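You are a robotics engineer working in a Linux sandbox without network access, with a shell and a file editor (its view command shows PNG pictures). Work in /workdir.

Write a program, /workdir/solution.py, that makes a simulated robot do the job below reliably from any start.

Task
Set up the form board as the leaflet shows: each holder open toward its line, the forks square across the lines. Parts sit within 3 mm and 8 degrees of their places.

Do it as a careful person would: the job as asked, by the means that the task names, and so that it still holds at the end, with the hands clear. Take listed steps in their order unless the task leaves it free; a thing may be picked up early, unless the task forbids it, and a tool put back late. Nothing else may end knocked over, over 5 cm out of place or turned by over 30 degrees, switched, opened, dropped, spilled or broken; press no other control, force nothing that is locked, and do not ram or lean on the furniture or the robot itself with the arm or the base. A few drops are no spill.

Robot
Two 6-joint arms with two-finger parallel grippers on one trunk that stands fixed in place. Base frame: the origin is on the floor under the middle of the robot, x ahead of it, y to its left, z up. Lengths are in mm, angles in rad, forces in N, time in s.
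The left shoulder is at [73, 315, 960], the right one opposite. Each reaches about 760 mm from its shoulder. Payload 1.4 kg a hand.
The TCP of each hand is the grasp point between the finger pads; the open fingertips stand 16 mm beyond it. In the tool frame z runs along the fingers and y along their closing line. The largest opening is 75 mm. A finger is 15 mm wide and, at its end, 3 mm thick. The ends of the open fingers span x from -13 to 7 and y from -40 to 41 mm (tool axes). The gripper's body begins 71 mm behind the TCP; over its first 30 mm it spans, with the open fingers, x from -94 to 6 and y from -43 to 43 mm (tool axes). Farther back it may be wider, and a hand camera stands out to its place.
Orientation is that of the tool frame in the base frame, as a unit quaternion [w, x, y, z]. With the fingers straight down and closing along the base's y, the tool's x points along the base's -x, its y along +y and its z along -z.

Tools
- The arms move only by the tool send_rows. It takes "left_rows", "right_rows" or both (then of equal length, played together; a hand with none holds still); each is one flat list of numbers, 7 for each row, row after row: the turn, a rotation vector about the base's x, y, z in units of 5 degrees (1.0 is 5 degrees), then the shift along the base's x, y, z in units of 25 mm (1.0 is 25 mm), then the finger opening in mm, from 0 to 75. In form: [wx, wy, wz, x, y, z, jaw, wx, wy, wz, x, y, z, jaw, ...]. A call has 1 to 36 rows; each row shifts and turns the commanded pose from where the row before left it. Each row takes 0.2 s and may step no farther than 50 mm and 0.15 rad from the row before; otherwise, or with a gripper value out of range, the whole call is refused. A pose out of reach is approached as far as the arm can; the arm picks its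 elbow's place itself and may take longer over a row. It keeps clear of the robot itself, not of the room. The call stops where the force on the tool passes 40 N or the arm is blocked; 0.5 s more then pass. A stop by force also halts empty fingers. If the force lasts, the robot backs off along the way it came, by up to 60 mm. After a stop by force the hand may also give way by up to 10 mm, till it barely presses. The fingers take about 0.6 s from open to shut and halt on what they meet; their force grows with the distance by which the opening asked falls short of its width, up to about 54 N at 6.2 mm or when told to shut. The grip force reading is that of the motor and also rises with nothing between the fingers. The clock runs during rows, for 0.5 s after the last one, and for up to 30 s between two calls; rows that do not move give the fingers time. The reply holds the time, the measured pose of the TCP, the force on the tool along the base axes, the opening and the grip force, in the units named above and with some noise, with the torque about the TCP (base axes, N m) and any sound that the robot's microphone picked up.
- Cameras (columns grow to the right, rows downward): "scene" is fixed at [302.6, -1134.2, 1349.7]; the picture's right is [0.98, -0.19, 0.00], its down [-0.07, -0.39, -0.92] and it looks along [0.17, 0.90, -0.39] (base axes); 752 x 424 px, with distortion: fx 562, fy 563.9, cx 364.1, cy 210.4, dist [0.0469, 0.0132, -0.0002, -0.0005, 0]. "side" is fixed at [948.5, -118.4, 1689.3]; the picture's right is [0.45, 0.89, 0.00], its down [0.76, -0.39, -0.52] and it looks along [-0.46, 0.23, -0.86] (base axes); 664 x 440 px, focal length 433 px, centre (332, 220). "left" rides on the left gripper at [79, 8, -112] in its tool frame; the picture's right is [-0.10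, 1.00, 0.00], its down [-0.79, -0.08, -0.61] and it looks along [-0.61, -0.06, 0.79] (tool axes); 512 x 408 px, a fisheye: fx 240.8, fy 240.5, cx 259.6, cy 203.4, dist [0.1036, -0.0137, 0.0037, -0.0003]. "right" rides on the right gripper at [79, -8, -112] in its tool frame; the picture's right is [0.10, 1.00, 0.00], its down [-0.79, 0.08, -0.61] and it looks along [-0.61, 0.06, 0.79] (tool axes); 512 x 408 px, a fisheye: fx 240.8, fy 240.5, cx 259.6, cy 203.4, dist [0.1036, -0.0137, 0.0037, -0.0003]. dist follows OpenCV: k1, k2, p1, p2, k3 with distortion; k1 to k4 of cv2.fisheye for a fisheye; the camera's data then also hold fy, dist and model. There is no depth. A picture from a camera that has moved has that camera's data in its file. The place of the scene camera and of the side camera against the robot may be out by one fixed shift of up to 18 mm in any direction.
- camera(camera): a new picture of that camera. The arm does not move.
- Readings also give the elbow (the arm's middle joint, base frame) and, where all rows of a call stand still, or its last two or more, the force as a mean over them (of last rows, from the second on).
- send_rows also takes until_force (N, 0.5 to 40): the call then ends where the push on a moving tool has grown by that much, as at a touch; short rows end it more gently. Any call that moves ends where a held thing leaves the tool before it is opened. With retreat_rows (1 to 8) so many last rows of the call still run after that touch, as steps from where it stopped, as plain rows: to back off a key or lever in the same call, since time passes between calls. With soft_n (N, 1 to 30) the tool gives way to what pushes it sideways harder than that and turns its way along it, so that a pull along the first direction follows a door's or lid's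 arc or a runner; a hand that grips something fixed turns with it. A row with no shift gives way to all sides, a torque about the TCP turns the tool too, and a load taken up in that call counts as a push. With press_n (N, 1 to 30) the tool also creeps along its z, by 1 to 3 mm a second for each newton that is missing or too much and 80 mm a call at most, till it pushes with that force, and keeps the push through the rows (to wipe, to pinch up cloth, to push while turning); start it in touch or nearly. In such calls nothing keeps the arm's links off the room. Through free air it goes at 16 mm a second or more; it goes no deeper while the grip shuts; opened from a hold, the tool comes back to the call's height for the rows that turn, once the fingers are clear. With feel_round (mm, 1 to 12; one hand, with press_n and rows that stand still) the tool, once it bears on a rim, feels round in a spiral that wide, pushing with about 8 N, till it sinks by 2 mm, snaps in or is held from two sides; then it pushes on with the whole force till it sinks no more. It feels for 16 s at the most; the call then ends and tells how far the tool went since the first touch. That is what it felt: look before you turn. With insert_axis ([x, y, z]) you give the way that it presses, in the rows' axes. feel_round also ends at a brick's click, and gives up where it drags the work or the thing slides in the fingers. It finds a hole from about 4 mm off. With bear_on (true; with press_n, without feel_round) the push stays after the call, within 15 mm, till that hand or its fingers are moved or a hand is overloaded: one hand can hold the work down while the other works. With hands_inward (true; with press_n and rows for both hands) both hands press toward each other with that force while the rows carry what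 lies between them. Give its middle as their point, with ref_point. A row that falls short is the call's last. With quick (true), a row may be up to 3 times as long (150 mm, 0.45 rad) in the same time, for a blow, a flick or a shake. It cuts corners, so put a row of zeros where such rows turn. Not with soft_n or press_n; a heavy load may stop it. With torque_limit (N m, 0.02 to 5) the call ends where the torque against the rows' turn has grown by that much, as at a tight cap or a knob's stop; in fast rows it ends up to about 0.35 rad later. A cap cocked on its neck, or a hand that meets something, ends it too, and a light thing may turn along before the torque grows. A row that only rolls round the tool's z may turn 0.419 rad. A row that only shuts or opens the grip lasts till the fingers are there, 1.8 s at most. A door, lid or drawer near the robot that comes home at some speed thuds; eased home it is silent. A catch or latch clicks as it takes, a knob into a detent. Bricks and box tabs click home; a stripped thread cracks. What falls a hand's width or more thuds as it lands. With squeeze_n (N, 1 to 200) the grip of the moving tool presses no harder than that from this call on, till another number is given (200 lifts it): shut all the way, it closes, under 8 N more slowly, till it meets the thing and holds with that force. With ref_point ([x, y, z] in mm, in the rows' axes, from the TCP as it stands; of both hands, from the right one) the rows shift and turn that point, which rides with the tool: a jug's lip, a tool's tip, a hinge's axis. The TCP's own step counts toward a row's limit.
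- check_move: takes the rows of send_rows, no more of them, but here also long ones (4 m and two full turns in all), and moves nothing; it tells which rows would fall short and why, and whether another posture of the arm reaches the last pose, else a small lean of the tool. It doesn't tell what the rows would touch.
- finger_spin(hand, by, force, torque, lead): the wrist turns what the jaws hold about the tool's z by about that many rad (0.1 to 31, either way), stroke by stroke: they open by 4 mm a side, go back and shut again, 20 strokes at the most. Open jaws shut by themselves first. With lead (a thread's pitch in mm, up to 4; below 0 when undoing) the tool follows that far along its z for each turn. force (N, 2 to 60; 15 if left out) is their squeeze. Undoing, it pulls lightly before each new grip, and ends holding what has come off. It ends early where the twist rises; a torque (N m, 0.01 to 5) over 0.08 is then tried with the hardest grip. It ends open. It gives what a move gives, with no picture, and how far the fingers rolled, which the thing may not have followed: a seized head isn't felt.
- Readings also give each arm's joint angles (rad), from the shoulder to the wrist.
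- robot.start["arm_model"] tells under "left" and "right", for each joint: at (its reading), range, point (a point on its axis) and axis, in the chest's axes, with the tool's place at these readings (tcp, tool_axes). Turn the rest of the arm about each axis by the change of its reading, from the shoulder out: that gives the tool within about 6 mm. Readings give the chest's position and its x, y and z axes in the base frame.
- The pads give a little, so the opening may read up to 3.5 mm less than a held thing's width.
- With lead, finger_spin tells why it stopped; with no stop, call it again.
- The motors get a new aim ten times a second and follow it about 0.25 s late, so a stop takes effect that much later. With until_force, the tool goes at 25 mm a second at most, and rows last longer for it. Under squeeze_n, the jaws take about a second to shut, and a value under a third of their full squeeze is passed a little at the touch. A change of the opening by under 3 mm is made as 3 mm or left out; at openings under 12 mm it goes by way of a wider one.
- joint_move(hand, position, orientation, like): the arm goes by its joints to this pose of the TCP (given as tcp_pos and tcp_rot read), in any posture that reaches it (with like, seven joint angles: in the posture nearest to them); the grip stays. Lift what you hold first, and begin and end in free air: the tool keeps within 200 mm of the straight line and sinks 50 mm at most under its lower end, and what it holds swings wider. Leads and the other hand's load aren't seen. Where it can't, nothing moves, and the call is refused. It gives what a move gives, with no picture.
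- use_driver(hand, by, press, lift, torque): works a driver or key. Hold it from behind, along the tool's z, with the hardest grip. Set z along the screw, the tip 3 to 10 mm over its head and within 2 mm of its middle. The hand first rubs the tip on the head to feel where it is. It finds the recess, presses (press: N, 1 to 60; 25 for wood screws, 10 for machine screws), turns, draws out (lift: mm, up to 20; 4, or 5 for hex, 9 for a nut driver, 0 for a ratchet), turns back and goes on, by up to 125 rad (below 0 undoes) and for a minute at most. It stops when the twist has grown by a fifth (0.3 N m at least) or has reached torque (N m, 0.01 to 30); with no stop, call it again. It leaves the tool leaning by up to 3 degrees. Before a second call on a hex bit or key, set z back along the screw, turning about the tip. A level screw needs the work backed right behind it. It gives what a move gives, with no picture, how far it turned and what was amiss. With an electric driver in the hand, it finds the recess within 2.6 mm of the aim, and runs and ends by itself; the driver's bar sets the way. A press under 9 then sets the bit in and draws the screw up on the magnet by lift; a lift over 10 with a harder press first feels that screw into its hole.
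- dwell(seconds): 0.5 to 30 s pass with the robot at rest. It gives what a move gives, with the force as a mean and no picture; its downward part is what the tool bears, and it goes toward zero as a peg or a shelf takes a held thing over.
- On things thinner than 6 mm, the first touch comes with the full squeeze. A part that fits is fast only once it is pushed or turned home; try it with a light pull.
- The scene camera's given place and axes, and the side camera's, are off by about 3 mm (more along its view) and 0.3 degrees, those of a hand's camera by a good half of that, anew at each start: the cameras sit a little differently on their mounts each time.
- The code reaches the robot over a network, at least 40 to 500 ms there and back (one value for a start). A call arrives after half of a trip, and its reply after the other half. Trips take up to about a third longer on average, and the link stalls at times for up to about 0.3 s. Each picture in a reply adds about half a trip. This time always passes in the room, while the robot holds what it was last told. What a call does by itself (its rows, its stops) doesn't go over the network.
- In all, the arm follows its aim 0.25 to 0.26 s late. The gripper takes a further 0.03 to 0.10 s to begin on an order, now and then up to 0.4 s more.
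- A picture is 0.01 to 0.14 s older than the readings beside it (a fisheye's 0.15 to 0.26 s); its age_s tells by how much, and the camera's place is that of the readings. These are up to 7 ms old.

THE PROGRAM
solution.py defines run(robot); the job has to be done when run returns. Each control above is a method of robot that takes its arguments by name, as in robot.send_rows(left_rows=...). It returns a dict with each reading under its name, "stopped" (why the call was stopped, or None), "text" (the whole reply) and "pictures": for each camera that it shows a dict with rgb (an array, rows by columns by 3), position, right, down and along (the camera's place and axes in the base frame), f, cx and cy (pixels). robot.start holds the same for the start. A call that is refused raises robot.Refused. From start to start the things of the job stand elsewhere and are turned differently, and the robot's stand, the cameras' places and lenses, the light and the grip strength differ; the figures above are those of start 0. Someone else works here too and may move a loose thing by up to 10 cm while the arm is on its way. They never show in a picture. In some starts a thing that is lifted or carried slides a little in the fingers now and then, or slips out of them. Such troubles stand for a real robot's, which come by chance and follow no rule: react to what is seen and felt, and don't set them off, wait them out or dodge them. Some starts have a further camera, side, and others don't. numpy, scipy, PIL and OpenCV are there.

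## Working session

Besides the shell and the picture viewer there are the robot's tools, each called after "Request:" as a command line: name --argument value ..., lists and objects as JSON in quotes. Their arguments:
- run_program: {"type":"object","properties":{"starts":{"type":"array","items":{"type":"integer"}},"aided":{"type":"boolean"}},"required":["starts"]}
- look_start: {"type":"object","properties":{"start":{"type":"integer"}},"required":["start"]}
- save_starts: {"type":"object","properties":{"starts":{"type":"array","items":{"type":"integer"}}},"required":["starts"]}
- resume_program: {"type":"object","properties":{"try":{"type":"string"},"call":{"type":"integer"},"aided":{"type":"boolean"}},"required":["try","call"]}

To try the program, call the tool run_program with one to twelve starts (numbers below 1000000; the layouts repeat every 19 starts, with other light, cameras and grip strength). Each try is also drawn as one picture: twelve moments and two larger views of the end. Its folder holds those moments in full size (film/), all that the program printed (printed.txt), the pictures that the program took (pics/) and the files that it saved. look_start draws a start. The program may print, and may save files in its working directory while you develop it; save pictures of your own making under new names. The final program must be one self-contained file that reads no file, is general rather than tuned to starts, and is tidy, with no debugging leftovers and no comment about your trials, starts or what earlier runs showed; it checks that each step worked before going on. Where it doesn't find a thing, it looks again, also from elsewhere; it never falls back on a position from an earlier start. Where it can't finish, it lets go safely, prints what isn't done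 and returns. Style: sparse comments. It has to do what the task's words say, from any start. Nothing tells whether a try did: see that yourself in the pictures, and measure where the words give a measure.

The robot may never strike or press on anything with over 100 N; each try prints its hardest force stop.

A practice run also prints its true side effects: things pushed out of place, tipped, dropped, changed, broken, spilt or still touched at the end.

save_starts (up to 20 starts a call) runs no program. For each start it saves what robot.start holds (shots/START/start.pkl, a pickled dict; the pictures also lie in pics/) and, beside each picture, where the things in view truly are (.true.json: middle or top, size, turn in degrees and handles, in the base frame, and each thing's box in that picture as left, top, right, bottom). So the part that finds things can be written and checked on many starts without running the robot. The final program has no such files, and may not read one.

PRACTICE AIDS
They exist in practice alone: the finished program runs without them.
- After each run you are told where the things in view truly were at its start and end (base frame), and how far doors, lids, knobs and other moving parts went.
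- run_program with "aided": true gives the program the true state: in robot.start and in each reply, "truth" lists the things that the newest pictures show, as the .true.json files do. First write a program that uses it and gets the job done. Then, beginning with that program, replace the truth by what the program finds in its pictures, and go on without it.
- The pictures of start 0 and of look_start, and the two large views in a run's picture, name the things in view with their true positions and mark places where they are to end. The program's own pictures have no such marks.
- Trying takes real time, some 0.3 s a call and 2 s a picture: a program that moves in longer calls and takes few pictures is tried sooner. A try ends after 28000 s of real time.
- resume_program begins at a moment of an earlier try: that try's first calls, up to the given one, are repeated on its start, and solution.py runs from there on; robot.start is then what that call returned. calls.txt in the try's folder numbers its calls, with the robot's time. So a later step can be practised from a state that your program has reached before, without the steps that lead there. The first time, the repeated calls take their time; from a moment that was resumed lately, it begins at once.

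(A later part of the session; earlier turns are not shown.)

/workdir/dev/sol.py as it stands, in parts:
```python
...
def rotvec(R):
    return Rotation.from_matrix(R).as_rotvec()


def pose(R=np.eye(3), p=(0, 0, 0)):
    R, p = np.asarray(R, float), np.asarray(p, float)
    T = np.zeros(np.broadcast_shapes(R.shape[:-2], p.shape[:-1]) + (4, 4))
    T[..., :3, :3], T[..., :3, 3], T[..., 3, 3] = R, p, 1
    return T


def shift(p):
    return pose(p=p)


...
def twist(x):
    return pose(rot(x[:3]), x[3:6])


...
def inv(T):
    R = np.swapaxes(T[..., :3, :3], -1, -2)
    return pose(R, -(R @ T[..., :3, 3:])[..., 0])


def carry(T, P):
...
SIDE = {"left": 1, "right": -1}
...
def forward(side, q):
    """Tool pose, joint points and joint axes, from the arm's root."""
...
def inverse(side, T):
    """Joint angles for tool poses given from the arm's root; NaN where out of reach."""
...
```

```bash
cd /workdir/dev; cat > cal2.py <<'E'
from sol import *
import pickle
np.set_printoptions(precision=1,suppress=True,linewidth=190)
D=pickle.load(open('cal.pkl','rb'))
def torque(side,q):
    T,P,A=forward(side,q)
    m=[(1,1.5,(P[:,1]+P[:,2])/2),(2,1.0,(P[:,2]+P[:,3])/2),(3,.47,(P[:,3]+P[:,4])/2),(4,.4,P[:,4]),(5,.7,carry(T,[-40,0,-95]))]
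    tau=np.zeros(q.shape)
    for j,mass,c in m:
        for i in range(j+1): tau[:,i]+=(np.cross(c-P[:,i],[0,0,-9.81*mass/1000])*A[:,i]).sum(1)
    return tau
for s in (1,2,3,7):
  for h in SIDE:
    E=[d for d in D if d['s']==s and d['h']==h and d['marks']>80];side=SIDE[h];root=np.array([60,300*side,960.])
    Tt=np.array([d['Tt'] for d in E]);Tc=np.array([d['Tc'] for d in E]);C=inv(Tt)@Tc;C=pose(Rotation.from_matrix(C[:,:3,:3]).mean().as_matrix(),C[:,:3,3].mean(0))
    q=inverse(side,shift(-root)@Tc@inv(C));To=np.array([d['T'] for d in E]);B=E[0]['B']
    dirn=np.clip((np.array([d['qc']-d['q0'] for d in E]))/0.02,-1,1);tau=torque(side,q);lag=np.array([d['qc'] for d in E])-q
    def model(x,use):
        dq=x[:6]+x[6:12]*tau+use[0]*x[12:18]*dirn*(np.abs(tau)<use[1])+use[2]*x[30:36]*np.tanh(tau/0.05)+use[3]*x[36:42]*lag*100
        T=shift(root-B)@twist(x[18:24]*[1e-3,1e-3,1e-3,1,1,1])@forward(side,q+dq*1e-3)[0]@C@twist(x[24:30]*[1e-3,1e-3,1e-3,1,1,1])
        return T
    pr=np.r_[[40]*6,[10]*6,[10]*6,[3]*3,[1]*3,[3]*3,[2]*3,[10]*6,[10]*6]
    def err(x,use):
        T=model(x,use)@inv(C);O=To@inv(C)
        return np.c_[rotvec(O[:,:3,:3]@T[:,:3,:3].transpose(0,2,1))*200,O[:,:3,3]-T[:,:3,3]]
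    for use in [(0,0,0,0),(1,99,0,0),(1,99,1,0),(1,.15,1,0),(1,.15,1,1)]:
        r=least_squares(lambda x:np.r_[err(x,use).ravel()/.4,x/pr],np.zeros(42),loss='soft_l1');e=err(r.x,use)
        print(s,h,use,len(E),np.round(np.sqrt((e**2).mean(0)),2).tolist())
    x=r.x;print('   off',x[:6],'comp',x[6:12],'dir',x[12:18],'\n   sgn',x[30:36],'lag',x[36:],'base',x[18:24],'mount',x[24:30])
print(tau[:5])
E
time python3 cal2.py
```

```text
1 left (0, 0, 0, 0) 30 [0.31, 0.51, 0.54, 0.66, 0.88, 0.32]
1 left (1, 99, 0, 0) 30 [0.26, 0.46, 0.16, 0.28, 0.39, 0.28]
1 left (1, 99, 1, 0) 30 [0.27, 0.44, 0.14, 0.25, 0.33, 0.28]
1 left (1, 0.15, 1, 0) 30 [0.27, 0.46, 0.14, 0.26, 0.34, 0.3]
1 left (1, 0.15, 1, 1) 30 [0.26, 0.43, 0.14, 0.26, 0.34, 0.27]
   off [  4.2   3.5  -3.   15.6   3.3 -76.1] comp [0.  0.3 1.6 3.4 4.2 0. ] dir [-2.6 -0.   0.   0.3 -0.1  0.1] 
   sgn [ 0.   0.2 -0.2  2.7  1.5  1.1] lag [-0.8 -0.4 -0.4 -0.9 -1.1 -1. ] base [ 3.3 -8.3 -0.   4.7 -1.1 -0.4] mount [ 0.7  0.1  0.7 -1.4 -0.1  1.8]
1 right (0, 0, 0, 0) 30 [0.37, 0.47, 0.54, 0.59, 0.88, 0.47]
1 right (1, 99, 0, 0) 30 [0.28, 0.37, 0.15, 0.44, 0.37, 0.43]
1 right (1, 99, 1, 0) 30 [0.29, 0.39, 0.13, 0.41, 0.34, 0.42]
1 right (1, 0.15, 1, 0) 30 [0.3, 0.44, 0.13, 0.42, 0.32, 0.42]
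1 right (1, 0.15, 1, 1) 30 [0.27, 0.39, 0.14, 0.43, 0.3, 0.2]
   off [  4.6  -0.6   5.8 -52.8  13.3  -5.8] comp [0.  0.5 1.3 3.9 5.5 0.1] dir [-2.6 -0.   0.   0.6 -0.4 -0.9] 
   sgn [ 0.  -0.   0.4  1.7  1.4  1.9] lag [-0.5 -0.4 -1.  -0.8 -0.9  0.4] base [  1.2 -11.4   0.   -9.1   0.9   1.1] mount [-1.5  0.4 -0.3  2.3  0.7 -0.8]
2 left (0, 0, 0, 0) 30 [0.32, 0.42, 0.49, 0.47, 0.9, 0.5]
2 left (1, 99, 0, 0) 30 [0.3, 0.39, 0.18, 0.37, 0.28, 0.31]
2 left (1, 99, 1, 0) 30 [0.28, 0.41, 0.17, 0.34, 0.26, 0.3]
2 left (1, 0.15, 1, 0) 30 [0.27, 0.41, 0.17, 0.35, 0.28, 0.4]
2 left (1, 0.15, 1, 1) 30 [0.26, 0.4, 0.17, 0.34, 0.27, 0.29]
   off [ -7.9   8.6  12.7  -9.2 -30.8   1.4] comp [-0.   0.7 -0.1  3.9  2.2 -0. ] dir [-2.   0.  -0.   0.4 -0.1  0.1] 
   sgn [0.  0.5 0.8 1.7 1.4 0. ] lag [-1.8 -0.7 -0.7 -0.8 -0.7 -1.7] base [  1.3 -19.2   0.1   1.    2.6   0.6] mount [-1.8 -0.5 -0.1 -0.7  1.7  0.2]
2 right (0, 0, 0, 0) 30 [0.32, 0.3, 0.62, 0.71, 6.1, 0.43]
2 right (1, 99, 0, 0) 30 [0.26, 0.3, 0.19, 0.27, 6.48, 0.25]
2 right (1, 99, 1, 0) 30 [0.29, 0.28, 0.18, 0.27, 6.47, 0.25]
2 right (1, 0.15, 1, 0) 30 [0.28, 0.3, 0.19, 0.28, 6.46, 0.38]
2 right (1, 0.15, 1, 1) 30 [0.28, 0.3, 0.17, 0.26, 6.46, 0.28]
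   off [ 2.4  1.5 11.8 12.9 12.8 -8.7] comp [ 0.   0.7 -1.1  7.9  1.4  0. ] dir [-2.6 -0.  -0.  -0.6  0.2 -0.1] 
   sgn [ 0.   0.1  0.7  0.2  1.3 -0.1] lag [-0.9 -0.6 -0.3 -0.  -1.6 -0.8] base [ -1.6 -13.6   0.    4.9   2.1  -1. ] mount [-4.1  0.4  0.2  0.1 -0.3 -1.6]
3 left (0, 0, 0, 0) 30 [0.31, 0.31, 0.6, 0.72, 0.97, 0.32]
3 left (1, 99, 0, 0) 30 [0.24, 0.27, 0.15, 0.28, 0.42, 0.21]
3 left (1, 99, 1, 0) 30 [0.21, 0.27, 0.15, 0.21, 0.39, 0.23]
3 left (1, 0.15, 1, 0) 30 [0.22, 0.27, 0.16, 0.23, 0.38, 0.3]
3 left (1, 0.15, 1, 1) 30 [0.2, 0.26, 0.16, 0.21, 0.36, 0.22]
   off [ 1.3 -5.2 -2.2 -5.1  4.1 -7.5] comp [-0.   0.8  1.3  4.2  3.  -0. ] dir [-2.  -0.   0.   1.1 -0.4 -0.1] 
   sgn [ 0.  -0.3 -0.1  1.9  1.8 -0.2] lag [-1.9 -0.6 -0.4 -0.4 -0.7 -1.5] base [ 0.9 -8.5 -0.  -0.8 -0.8 -1.5] mount [ 2.4  3.9  2.6 -0.2  1.5 -3.1]
3 right (0, 0, 0, 0) 30 [0.42, 0.54, 0.62, 0.85, 0.79, 0.38]
3 right (1, 99, 0, 0) 30 [0.33, 0.51, 0.14, 0.41, 0.31, 0.28]
3 right (1, 99, 1, 0) 30 [0.31, 0.5, 0.14, 0.4, 0.32, 0.29]
3 right (1, 0.15, 1, 0) 30 [0.33, 0.53, 0.14, 0.41, 0.35, 0.32]
3 right (1, 0.15, 1, 1) 30 [0.31, 0.49, 0.13, 0.4, 0.33, 0.31]
   off [  7.6   2.2  -2.3 -41.9  35.3 -31.9] comp [-0.   0.9 -0.6  5.1  3.9  0. ] dir [-3.1 -0.  -0.  -0.  -0.4 -1.1] 
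   sgn [-0.   0.1 -0.1  1.2  1.6  0.4] lag [ 0.3 -0.6 -0.9 -1.4 -1.   0.5] base [  2.1 -20.    0.1 -11.9   4.7  -3.6] mount [-2.6  1.4  1.1 -0.5 -1.4 -2.7]
7 left (0, 0, 0, 0) 30 [0.38, 0.67, 0.49, 1.05, 1.01, 0.55]
7 left (1, 99, 0, 0) 30 [0.36, 0.65, 0.2, 0.77, 0.62, 0.32]
7 left (1, 99, 1, 0) 30 [0.34, 0.66, 0.2, 0.75, 0.58, 0.32]
7 left (1, 0.15, 1, 0) 30 [0.37, 0.66, 0.21, 0.72, 0.55, 0.5]
7 left (1, 0.15, 1, 1) 30 [0.31, 0.66, 0.21, 0.73, 0.58, 0.34]
   off [ -3.6   0.1 -19.6  62.   11.4 -69.2] comp [0.  0.5 3.  2.3 8.1 0.1] dir [-3.5  0.   0.  -1.1 -0.5 -0.6] 
   sgn [ 0.   0.  -1.1  2.8  2.1  2.4] lag [ 1.9 -0.8 -0.6 -0.8 -0.2  0.4] base [ 1.5 -3.7  0.  11.9 -4.7 -2.4] mount [-2.   3.3  1.7  1.6 -1.2 -0.3]
7 right (0, 0, 0, 0) 30 [0.46, 0.55, 0.53, 0.42, 0.94, 0.27]
7 right (1, 99, 0, 0) 30 [0.29, 0.48, 0.19, 0.33, 0.3, 0.2]
7 right (1, 99, 1, 0) 30 [0.24, 0.41, 0.18, 0.3, 0.28, 0.2]
7 right (1, 0.15, 1, 0) 30 [0.26, 0.44, 0.19, 0.29, 0.28, 0.2]
7 right (1, 0.15, 1, 1) 30 [0.25, 0.42, 0.17, 0.28, 0.27, 0.19]
   off [ 0.8  9.1  7.7  1.8  2.3 10.3] comp [ 0.   0.7 -0.4  4.6  2.7  0.2] dir [-2.7 -0.   0.   0.3 -0.9 -1.2] 
   sgn [-0.   0.6  0.5  2.6  1.3  3.3] lag [-0.8 -0.5 -0.4 -0.5 -0.8  0.4] base [ -0.6 -20.8  -0.    2.8  -0.2  -1.6] mount [-4.4  0.8  0.9 -0.6 -0.2 -0.8]
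[[ 0.  11.1  5.1 -0.   0.2 -0. ]
 [ 0.   3.   5.   0.6  0.3 -0. ]
 [ 0.   8.7  5.5  0.6 -0.1 -0. ]
 [ 0.   8.5  5.1  0.1  0.  -0. ]
 [ 0.   7.7  5.1  0.1 -0.1  0. ]]
real	0m11.484s
user	0m22.601s
sys	0m0.068s
```

```bash
cd /workdir && ls -la . src dev && cat src/10_base.py
```

```text
.:
total 56
drwxr-xr-x  9 agent agent 4096 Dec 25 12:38 .
drwxr-xr-x 22 root  root  4096 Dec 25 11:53 ..
-rw-r--r--  1 agent agent  268 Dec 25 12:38 build.py
-rw-r--r--  1 agent agent  186 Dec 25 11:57 crop.py
drwxr-xr-x  3 agent agent 4096 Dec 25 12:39 dev
drwxr-xr-x  2 agent agent 4096 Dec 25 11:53 pics
drwxr-xr-x 12 agent agent 4096 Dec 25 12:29 runs
drwxr-xr-x 40 agent agent 4096 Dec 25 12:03 shots
-rw-r--r--  1 agent agent 2264 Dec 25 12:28 solution.py
drwxr-xr-x  2 agent agent 4096 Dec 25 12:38 src
drwxr-xr-x  3 agent agent 4096 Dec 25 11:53 start0
-rw-r--r--  1 agent agent  941 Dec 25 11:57 truth.py
drwxr-xr-x  2 agent agent 4096 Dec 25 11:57 v

dev:
total 16932
drwxr-xr-x 3 agent agent     4096 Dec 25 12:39 .
drwxr-xr-x 9 agent agent     4096 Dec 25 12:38 ..
-rw-r--r-- 1 agent agent 17011058 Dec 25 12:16 L4.pkl
drwxr-xr-x 2 agent agent     4096 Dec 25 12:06 __pycache__
-rw-r--r-- 1 agent agent     2421 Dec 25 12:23 board.py
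-rw-r--r-- 1 agent agent   248359 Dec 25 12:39 cal.pkl
-rw-r--r-- 1 agent agent     1083 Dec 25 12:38 cal1.py
-rw-r--r-- 1 agent agent     1919 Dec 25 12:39 cal2.py
-rw-r--r-- 1 agent agent     4686 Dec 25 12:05 kin.py
-rw-r--r-- 1 agent agent     1079 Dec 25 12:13 mos0.py
-rw-r--r-- 1 agent agent      749 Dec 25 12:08 rect.py
-rw-r--r-- 1 agent agent      861 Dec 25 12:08 sheet.py
-rw-r--r-- 1 agent agent    20138 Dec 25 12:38 sol.py
-rw-r--r-- 1 agent agent      553 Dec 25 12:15 t1.py
-rw-r--r-- 1 agent agent     1891 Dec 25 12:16 t2.py

src:
total 32
drwxr-xr-x 2 agent agent 4096 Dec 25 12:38 .
drwxr-xr-x 9 agent agent 4096 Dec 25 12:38 ..
-rw-r--r-- 1 agent agent 7963 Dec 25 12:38 10_base.py
-rw-r--r-- 1 agent agent 4581 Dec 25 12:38 20_station.py
-rw-r--r-- 1 agent agent 7594 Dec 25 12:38 30_view.py
"""Sets up the form board: holders, clip nests, guide posts and forks, in the leaflet's order.

All places are in the board's frame (origin in the middle of its top, x away from the robot,
y to the left). Every hand picture is registered on the board's drawing, which also calibrates
the arms. Parts are found by fitting their models to the pictures.
"""
import itertools

import cv2
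import numpy as np
from scipy import ndimage
from scipy.optimize import least_squares
from scipy.spatial import ConvexHull, cKDTree
from scipy.spatial.transform import Rotation

PI = np.pi
UP = np.array([0.0, 0.0, 1.0])
rad = np.radians


# ---------------------------------------------------------------- poses

def unit(v):
    v = np.asarray(v, float)
    return v / np.maximum(np.linalg.norm(v, axis=-1, keepdims=True), 1e-12)


def norm(v):
    return np.linalg.norm(v, axis=-1)


def rot(v):
    v = np.asarray(v, float)
    if v.ndim == 1:
        return cv2.Rodrigues(v)[0]
    return Rotation.from_rotvec(v.reshape(-1, 3)).as_matrix().reshape(v.shape + (3,))


def rotvec(R):
    return Rotation.from_matrix(R).as_rotvec()


def pose(R=np.eye(3), p=(0, 0, 0)):
    R, p = np.asarray(R, float), np.asarray(p, float)
    T = np.zeros(np.broadcast_shapes(R.shape[:-2], p.shape[:-1]) + (4, 4))
    T[..., :3, :3], T[..., :3, 3], T[..., 3, 3] = R, p, 1
    return T


def shift(p):
    return pose(p=p)


def turn(v):
    return pose(rot(v))


def twist(x):
    return pose(rot(x[:3]), x[3:6])


def untwist(T):
    return np.r_[rotvec(T[:3, :3]), T[:3, 3]]


def inv(T):
    R = np.swapaxes(T[..., :3, :3], -1, -2)
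    return pose(R, -(R @ T[..., :3, 3:])[..., 0])


def carry(T, P):
    P = np.asarray(P, float)
    if T.ndim == 2:
        return P @ T[:3, :3].T + T[:3, 3]
    if P.ndim == 1:
        return T[..., :3, :3] @ P + T[..., :3, 3]
    return P @ np.swapaxes(T[..., :3, :3], -1, -2) + T[..., None, :3, 3]


def angle(a, b):
    return np.arccos(np.clip((unit(a) * unit(b)).sum(-1), -1, 1))


def align(a, b):
    """The shortest turn that takes direction a to direction b."""
    axis = np.cross(a, b)
    if norm(axis) < 1e-9:
        axis = np.cross(a, [0.6, 0.8, 0.013])
    return rot(unit(axis) * angle(a, b))


def blend(A, B, t):
    return pose(rot(rotvec(B[:3, :3] @ A[:3, :3].T) * t) @ A[:3, :3], A[:3, 3] * (1 - t) + B[:3, 3] * t)


# ---------------------------------------------------------------- arm kinematics (base frame)

SIDE = {"left": 1, "right": -1}
Q_LOW = np.array([-2.583, -1.536, 0.035, -1.536, 0.035, -2.059])
Q_HIGH = np.array([3.019, 2.059, 3.054, 1.536, 3.107, 2.059])
Q_SQUARE = np.array([0, 0, PI / 2, PI / 2, PI / 2, 0])
JOINT_AT = np.array([[0, 0, 0], [20, 0, 0], [20, 0, 264], [265, 0, 324], [265, 0, 250], [265, 0, 250.0]])
FINGERS_DOWN = np.diag([-1.0, 1, -1])
UPPER_ARM, FOREARM, FOREARM_BEND = 264.0, np.hypot(245, 60), np.arctan2(60, 245)
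WRIST_LINK, WRIST_IN_TOOL = 74.0, np.array([-44, 0, -166.3])


def forward(side, q):
    """Tool pose, joint points and joint axes, from the arm's root."""
    q = np.asarray(q, float)
    axes = np.array([[0, 0, -side], [0, 1, 0], [0, 1, 0], [0, 1, 0], [side, 0, 0], [0, 0, side]], float)
    T = np.broadcast_to(np.eye(4), q.shape[:-1] + (4, 4))
    points, directions = [], []
    for i in range(6):
        points.append(carry(T, JOINT_AT[i]))
        directions.append(T[..., :3, :3] @ axes[i])
        R = rot((q[..., i, None] - Q_SQUARE[i]) * axes[i])
        T = T @ pose(R, JOINT_AT[i] - R @ JOINT_AT[i])
    tool = T @ pose(FINGERS_DOWN, JOINT_AT[5] - FINGERS_DOWN @ WRIST_IN_TOOL)
    return tool, np.stack(points, -2), np.stack(directions, -2)


def inverse(side, T):
    """Joint angles for tool poses given from the arm's root; NaN where out of reach."""
    W = carry(T, WRIST_IN_TOOL)
    yaw = np.arctan2(W[..., 1], W[..., 0])
    M = rot(-yaw[..., None] * UP) @ T[..., :3, :3] @ FINGERS_DOWN
    pitch = np.arctan2(M[..., 0, 2], M[..., 2, 2])
    lean = -np.arcsin(np.clip(M[..., 1, 2], -1, 1))
    roll = np.arctan2(M[..., 1, 0], M[..., 1, 1])
    x = np.hypot(W[..., 0], W[..., 1]) - JOINT_AT[1, 0] + WRIST_LINK * np.sin(pitch)
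    z = W[..., 2] + WRIST_LINK * np.cos(pitch)
    c = (x * x + z * z - UPPER_ARM ** 2 - FOREARM ** 2) / (2 * UPPER_ARM * FOREARM)
    bend = np.arccos(np.where(np.abs(c) <= 1, c, np.nan))
    q2 = np.arctan2(x, z) - np.arctan2(FOREARM * np.sin(bend), UPPER_ARM + FOREARM * np.cos(bend))
    q3 = bend + FOREARM_BEND
    return np.stack([-side * yaw, q2, q3, pitch + PI - q2 - q3, PI / 2 + side * lean, side * roll], -1)


def joint_room(q):
    """How far the joints are from their ends and the elbow from straight."""
    room = np.minimum(q - Q_LOW, Q_HIGH - q).min(-1)
    return np.nan_to_num(np.minimum(room, (q[..., 2] - FOREARM_BEND - 0.1) / 2), nan=-1.0)


# ---------------------------------------------------------------- convex models

class Solid:
    def __init__(self, vertices, tag="body"):
        self.tag = tag
        self.vertices = np.asarray(vertices, float)
        hull = ConvexHull(self.vertices)
        _, first, face = np.unique(np.round(hull.equations, 4) + 0.0, axis=0, return_index=True, return_inverse=True)
        face = face.ravel()
        self.normals, self.offsets = hull.equations[first, :3], hull.equations[first, 3]
        self.triangles = self.vertices[hull.simplices]
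        self.edges = []
        for i, (corners, beside) in enumerate(zip(hull.simplices, hull.neighbors)):
            for k, j in enumerate(beside):
                if i < j and face[i] != face[j]:
                    a, b = self.vertices[np.delete(corners, k)]
                    self.edges.append((a, b, self.normals[face[i]], self.normals[face[j]]))

    def distance(self, P):
        return (P @ self.normals.T + self.offsets).max(-1)

    def hit(self, origin, rays):
        """Distance along each ray to the solid (inf if it misses) and the face met."""
        slope = rays @ self.normals.T
        with np.errstate(divide="ignore", invalid="ignore"):
            t = -(origin @ self.normals.T + self.offsets) / slope
        enter = np.where(slope < 0, t, -np.inf)
        near = enter.max(-1)
        far = np.where(slope >= 0, t, np.inf).min(-1)
        return np.where((near < far) & (near > 0), near, np.inf), enter.argmax(-1)

    def moved(self, T):
        return Solid(carry(T, self.vertices), self.tag)


def box(x0, x1, y0, y1, z0, z1, tag="body"):
    return Solid(list(itertools.product((x0, x1), (y0, y1), (z0, z1))), tag)


def lathe(profile, at=(0, 0), tag="body", sides=20):
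    a = np.arange(sides) * 2 * PI / sides
    grow = 2 / (1 + np.cos(PI / sides))
    return Solid([(at[0] + grow * r * np.cos(t), at[1] + grow * r * np.sin(t), z) for r, z in profile for t in a], tag)


def rod(a, b, radius, tag="body", sides=6):
    a, b = np.asarray(a, float), np.asarray(b, float)
    return lathe([(radius, 0), (radius, norm(b - a))], tag=tag, sides=sides).moved(pose(align(UP, b - a), a))


def distance(solids, P):
    return np.min([s.distance(P) for s in solids], axis=0)


def depth(solids, origin, rays):
    return np.min([s.hit(origin, rays)[0] for s in solids], axis=0)


def surface_points(solids, step):
    """Points spread over the outside of the solids, corners and edges first."""
    found = [s.vertices for s in solids]
    for s in solids:
        found += [np.linspace(a, b, int(norm(b - a) / step) + 2) for a, b, _, _ in s.edges]
    for s in solids:
        for a, b, c in s.triangles:
            n = int(2 * max(norm(b - a), norm(c - a), norm(c - b)) / step) + 1
            i, j = np.triu_indices(n + 1)
            found.append(a + np.outer(i, b - a) / n + np.outer(j - i, c - a) / n)
    P = np.vstack(found)
    P = P[distance(solids, P) > -0.3]
    tree, free, keep = cKDTree(P), np.ones(len(P), bool), []
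    for i in range(len(P)):
        if free[i]:
            keep.append(i)
            free[tree.query_ball_point(P[i], 0.7 * step)] = False
    return P[keep]
```

```bash
cd /workdir && cat src/20_station.py src/30_view.py build.py truth.py
```

```text
# ---------------------------------------------------------------- the board's drawing and the station

HOLDER_PLACES = {"red": (0, 200, -90), "blue": (118, 70, 180), "yellow": (-90, -202, 90), "green": (80, -200, 135)}
NEST_PLACES = [(0, 22, 0), (-90, -148, 0)]
POST_PLACES = [(25, 94, 0), (-27, -12, 0), (-55, -61, 0), (29, -108, 0)]
FORK_PLACES = [(0, 140, 0), (66, 70, 90), (0, -75, 0), (35, -155, 45), (-90, -105, 0)]
SPARE_HOLES = [(80, 150), (85, -10), (100, -70), (-75, 35)]
FORK_RACK_HOLES = [(x, y) for x in range(-125, 126, 50) for y in (308, 362)]
HOLDER_RACK_HOLES = [(x, y) for x in (86, 22, -42, -106) for y in (-306, -334)]
PIN_PITCH, PIN_LENGTH, TABLE = 28.0, 14.0, -20.0


def place_pose(place):
    return pose(rot(UP * rad(place[2])), (place[0], place[1], 0))


HOLDER_HOLES = [tuple(carry(place_pose(p), (s * PIN_PITCH / 2, 0, 0))[:2])
                for p in HOLDER_PLACES.values() for s in (-1, 1)]
BOARD_HOLES = HOLDER_HOLES + [p[:2] for p in NEST_PLACES + POST_PLACES + FORK_PLACES] + SPARE_HOLES
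HOLE_MARKS = np.array([(*h, -2.2) for h in BOARD_HOLES] + [(*h, 0) for h in FORK_RACK_HOLES + HOLDER_RACK_HOLES])

BOARD = box(-150, 150, -240, 240, TABLE, 0, "board")
STATION = [BOARD,
           box(-146, 146, 287, 383, TABLE, 0, "rack"), box(-146, 146, 275, 395, TABLE, TABLE + 3, "rack"),
           box(-140, 120, -354, -286, TABLE, 0, "rack"), box(-140, 120, -366, -274, TABLE, TABLE + 3, "rack")]
BENCH = box(-195, 450, -900, 640, TABLE - 30, TABLE, "bench")


def drawn_lines():
    """The printed strokes as (points, width)."""
    def frame(place, corners):
        return carry(place_pose(place), [(x, y, 0) for x, y in corners])[:, :2]

    def ring(place, r):
        return frame(place, [(r * np.cos(a), r * np.sin(a)) for a in np.linspace(0, 2 * PI, 17)])

    lines = [([(0, 177), (0, 36)], 6), ([(0, 8), (0, -120), (63.7, -183.7)], 6), ([(0, 70), (95, 70)], 3.5),
             ([(0, -35), (-55, -35), (-90, -70), (-90, -134)], 3.5), ([(-90, -162), (-90, -179)], 3.5),
             ([(143, 233), (-143, 233), (-143, -233), (143, -233), (143, 233)], 0.6),
             ([(-85, 227), (-137, 227), (-137, 83), (-85, 83), (-85, 227)], 0.5)]
    lines += [(frame(p, [(24, 20), (-25, 20), (-25, -20), (24, -20)]), 2) for p in HOLDER_PLACES.values()]
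    lines += [(frame(p, [(15.5, 8.5), (-15.5, 8.5), (-15.5, -8.5), (15.5, -8.5), (15.5, 8.5)]), 0.8)
              for p in FORK_PLACES]
    return lines + [(ring(p, 11.9), 1.5) for p in POST_PLACES] + [(ring(p, 13.7), 0.8) for p in NEST_PLACES]


def line_marks():
    """Points on the strokes, clear of holes and crossings, with their directions and widths."""
    marks = []
    for k, (points, width) in enumerate(drawn_lines()):
        for a, b in zip(np.array(points[:-1], float), np.array(points[1:], float)):
            n = max(int(norm(b - a) / (4 if width > 1 else 7)), 1)
            ends = 0.5 if n < 3 else 1
            marks += [(*(a + (b - a) * t), *unit(b - a), width, k) for t in np.linspace(ends / n, 1 - ends / n, max(n - 1, 1))]
    M = np.array(marks)
    gap = norm(M[:, None, :2] - M[None, :, :2]) - M[None, :, 4] / 2
    keep = (np.where(M[:, None, 5] != M[None, :, 5], gap, 99).min(1) > 3.5)
    keep &= norm(M[:, None, :2] - HOLE_MARKS[None, :, :2]).min(1) > 9.5
    M, zero = M[keep], np.zeros((keep.sum(), 1))
    return np.hstack([M[:, :2], zero]), np.hstack([M[:, 2:4], zero]), M[:, 4]


LINE_POINTS, LINE_ALONG, LINE_WIDTH = line_marks()


# ---------------------------------------------------------------- the hand (tool frame)

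def finger(sign):
    """One finger with its pad at y = 0, as two convex pieces."""
    tip = [(x, y, 15.5) for x in (6.5, -3) for y in (0, 3)]
    neck = [(6.5, 0.5, -7), (6.5, 6, -7), (-19, 0.5, -7), (-19, 4, -7)]
    root = [(6.5, 2.5, -64), (6.5, 24, -64), (6.5, 24, -48), (-82, 2.5, -64), (-90, 24, -64),
            (-60, 2, -46), (-90, 24, -59)]
    return [Solid(np.array(v) * (1, sign, 1), "finger") for v in (tip + neck, neck + root)]


FINGER = {1: finger(1), -1: finger(-1)}
HAND_BODY = [box(-94, 6, -43, 43, -92, -70, "hand"), box(-88, -70, -12, 12, -112, -92, "hand"),
             lathe([(30, -195), (30, -92)], (-44, 0), "hand", 12)]
SLIDE = {s: box(-8, 6.5, -34, 24, -72, -62, "hand").moved(turn((0, 0, 0)) @ pose(np.diag([1.0, s, 1]))) for s in (1, -1)}


def hand_depth(origin, rays, jaw):
    """Distance along rays (tool frame) to the hand."""
    d = depth(HAND_BODY, origin, rays)
    for s in (1, -1):
        d = np.minimum(d, depth(FINGER[s] + [SLIDE[s]], origin - (0, s * jaw / 2, 0), rays))
    return d


# ---------------------------------------------------------------- pictures

def sample(image, uv):
    uv = np.asarray(uv, np.float32)
    flat = uv.reshape(-1, 2)
    if not len(flat):
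        return np.zeros(uv.shape[:-1] + image.shape[2:], image.dtype)
    grid = np.resize(flat, (-(-len(flat) // 1024), 1024, 2))
    out = cv2.remap(image, grid, None, cv2.INTER_LINEAR, borderMode=cv2.BORDER_REPLICATE)
    return out.reshape((-1,) + image.shape[2:])[:len(flat)].reshape(uv.shape[:-1] + image.shape[2:])


def peak(score, steps):
    """Place and height of each row's maximum, between the samples."""
    k = np.clip(score.argmax(1), 1, len(steps) - 2)
    rows = np.arange(len(score))
    a, b, c = score[rows, k - 1], score[rows, k], score[rows, k + 1]
    between = np.clip(0.5 * (a - c) / np.minimum(a - 2 * b + c, -1e-9), -1, 1)
    inner = (b >= a) & (b >= c)
    return steps[k] + between * (steps[1] - steps[0]), np.where(inner, b, -np.inf), k


class Lens:
    def __init__(self, picture):
        self.focal = np.array([picture["f"], picture.get("fy", picture["f"])])
        self.centre = np.array([picture["cx"], picture["cy"]])
        self.k = np.asarray(picture["dist"], float)
        self.size = np.array(picture["rgb"].shape[1::-1])
        self.grid = self.rays(np.stack(np.meshgrid(*map(np.arange, self.size)), -1))

    def stretch(self, t):
        t2 = t * t
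        return 1 + t2 * (self.k[0] + t2 * (self.k[1] + t2 * (self.k[2] + t2 * self.k[3])))

    def project(self, X):
        r = np.hypot(X[..., 0], X[..., 1]) + 1e-9
        t = np.minimum(np.arctan2(r, X[..., 2]), 1.6)
        return X[..., :2] * (t * self.stretch(t) / r)[..., None] * self.focal + self.centre

    def rays(self, uv):
        xy = (np.asarray(uv, float) - self.centre) / self.focal
        t = d = norm(xy) + 1e-12
        for _ in range(8):
            t = d / self.stretch(t)
        return np.concatenate([xy * (np.sin(t) / d)[..., None], np.cos(t)[..., None]], -1)

    def inside(self, uv, border=3):
        return (((uv >= border) & (uv <= self.size - 1 - border)).all(-1)
                & (norm((uv - self.centre) / self.focal) < 1.16 - border / self.focal[0]))


class View:
    """A hand picture. T is the camera's pose, mount its pose in the tool frame."""

    def __init__(self, picture, lens, mount, T, jaw):
        self.rgb = cv2.GaussianBlur(picture["rgb"].astype(np.float32), (0, 0), 0.6)
        self.lens, self.mount, self.T, self.jaw = lens, mount, T, jaw
        self.gray = self.rgb.mean(2)
        rays = lens.grid[::2, ::2] @ mount[:3, :3].T
        coarse = np.minimum(hand_depth(mount[:3, 3], rays, jaw), 1e4).astype(np.float32)
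        self.hand = cv2.erode(np.repeat(np.repeat(coarse, 2, 0), 2, 1), np.ones((5, 5)))[:lens.size[1], :lens.size[0]]
        self.spots = self.dark_spots()
        self.marks = 0

    @property
    def tool(self):
        return self.T @ inv(self.mount)

    def project(self, P, T=None):
        return self.lens.project(carry(inv(self.T if T is None else T), P))

    def rays(self, uv):
        return self.lens.rays(uv) @ self.T[:3, :3].T

    def hand_at(self, uv):
        at = np.clip(np.rint(uv).astype(int), 0, self.lens.size - 1)
        return self.hand[at[..., 1], at[..., 0]]

    def unhidden(self, P, things=(), T=None):
        """Which points are in the picture and hidden neither by the hand nor by the things."""
        T = self.T if T is None else T
        uv, offset = self.project(P, T), P - T[:3, 3]
        reach, rays = norm(offset), unit(offset)
        seen = self.lens.inside(uv) & (self.hand_at(uv) > reach)
        for model, at in things:
            to = carry(at, model.middle) - T[:3, 3]
            near = seen & (norm(np.cross(rays, to)) < model.radius + 1)
            if near.any():
                seen[near] = depth(model.solids, carry(inv(at), T[:3, 3]), rays[near] @ at[:3, :3]) > reach[near] - 1
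        return seen

    def dark_spots(self):
        """Middles of the round dark spots on a light ground."""
        ground = cv2.morphologyEx(self.gray, cv2.MORPH_CLOSE, cv2.getStructuringElement(cv2.MORPH_ELLIPSE, (27, 27)))
        dark = (ground - self.gray) / (ground + 1) * (ground > 0.45 * np.percentile(ground, 90))
        self.dark = dark * (self.hand > 1e3)
        labels, _ = ndimage.label(dark > 0.45)
        spots = [(-99.0, -99.0)]
        for i, where in enumerate(ndimage.find_objects(labels)):
            m = labels[where] == i + 1
            if 3 <= m.sum() <= 400 and max(m.shape) < 3 * min(m.shape) and m.mean() > 0.5:
                y, x = ndimage.center_of_mass(m * (dark[where] - 0.4))
                spots.append((x + where[1].start, y + where[0].start))
        return np.array(spots)

    def match_marks(self, T, reach, things):
        """Pairs board marks with the picture: points, image normals, targets along them, and spreads."""
        holes = HOLE_MARKS[self.unhidden(HOLE_MARKS, things, T)]
        gap, k = cKDTree(self.spots).query(self.project(holes, T))
        holes, spots = holes[gap < reach + 0.5], self.spots[k[gap < reach + 0.5]]
        found = [(holes, np.tile(n, (len(holes), 1)), spots @ n, 0.2 + 45 / norm(holes - T[:3, 3])) for n in np.eye(2)]

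        seen = self.unhidden(LINE_POINTS, things, T)
        P, along, width = LINE_POINTS[seen], LINE_ALONG[seen], LINE_WIDTH[seen]
        uv = self.project(P, T)
        tangent = unit(self.project(P + along, T) - uv)
        n = tangent[:, ::-1] * (1, -1)
        wide = width * np.abs(((self.project(P + np.cross(along, UP), T) - uv) * n).sum(1))
        steps = np.arange(-reach - 0.5, reach + 0.6, 0.5)
        light = np.log(self.rgb.min(2) + 8)

        def profile(aside):
            at = uv[:, None] + (steps + aside[:, None])[..., None] * n[:, None]
            return np.mean([sample(light, at + s * tangent[:, None]) for s in (-1.5, 0, 1.5)], 0)

        core = np.maximum(wide / 2 - 1, 0.3)
        a, b = profile(-wide / 2 - 2), profile(wide / 2 + 2)
        ridge = (a + b - profile(-core) - profile(core)) / 2
        offset, height, k = peak(ridge - 0.6 * np.abs(a - b), steps)
        paper = np.minimum(a, b)[np.arange(len(k)), k] > np.log(0.45 * np.percentile(self.gray, 97))
        good = paper & (height > 0.04 + 0.07 * np.minimum(wide, 3)) & (wide > 0.25) & (wide < 16)
        found.append((P[good], n[good], ((uv * n).sum(1) + offset)[good], np.where(width[good] > 1, 0.45, 0.7)))
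        return [np.concatenate(x) for x in zip(*found)]

    def register(self, spread, reaches, things=()):
        """Fits the camera's pose to the board's marks; spread (rad, mm) is that of the present pose."""
        start, T = self.T, self.T
        prior = np.diag(np.repeat(1 / np.asarray(spread, float) ** 2, 3))
        for reach in reaches:
            P, n, target, sigma = self.match_marks(T, reach, things)
            for _ in range(4):
                miss = target - (self.project(P, T) * n).sum(1)
                J = np.stack([((self.project(P, T @ twist(d * 1e-4)) - self.project(P, T)) * n).sum(1) * 1e4
                              for d in np.eye(6)], 1)
                w = 1 / sigma ** 2 / (1 + (miss / (0.3 * reach)) ** 2) ** 2
                information = J.T @ (J * w[:, None])
                T = T @ twist(np.linalg.solve(information + prior, J.T @ (w * miss) - prior @ untwist(inv(start) @ T)))
        self.T, self.information = T, information
        self.marks = float(np.exp(-miss ** 2).sum())
        self.expected = 2 * self.unhidden(HOLE_MARKS, things).sum() + self.unhidden(LINE_POINTS, things).sum()
        self.miss = miss

import glob,sys
src=''.join(open(f).read() for f in sorted(glob.glob('/workdir/src/*.py')))
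open('/workdir/dev/sol.py','w').write(src)
if len(sys.argv)>1:
    open('/workdir/solution.py','w').write(src+''.join('\n'+open(f).read() for f in sys.argv[1:] if f!='final'))
import json,glob,pickle
def truth(s):
    T={}
    for f in glob.glob(f'/workdir/shots/{s}/pics/*.true.json'):
        for t in json.load(open(f))['things']:
            T[(t['name'],tuple(t['centre']))]=t
    return [T[k] for k in sorted(T)]
def start(s): return pickle.load(open(f'/workdir/shots/{s}/start.pkl','rb'))
if __name__=='__main__':
  for s in range(19):
    d=start(s)
    print('==',s,list(d['pictures']),d['left_tcp_pos'],d['right_tcp_pos'],d['chest position'],d['scene']['position'] if 'scene' in d else d['pictures']['scene']['position'])
    for t in truth(s):
        if t['name']=='routing fork' and t['tilt']==0: print('F',[int(v) for v in t['centre']],int(t['yaw']),end=' ');continue
        print('  ',t['name'][:9],[int(v) for v in t['centre']],int(t['yaw']),t['tilt'],[int(v) for v in t['foot_top_z']],{k:v for k,v in t.items() if k not in('name','centre','yaw','tilt','foot_top_z','box','size')} or '')
    print()
```

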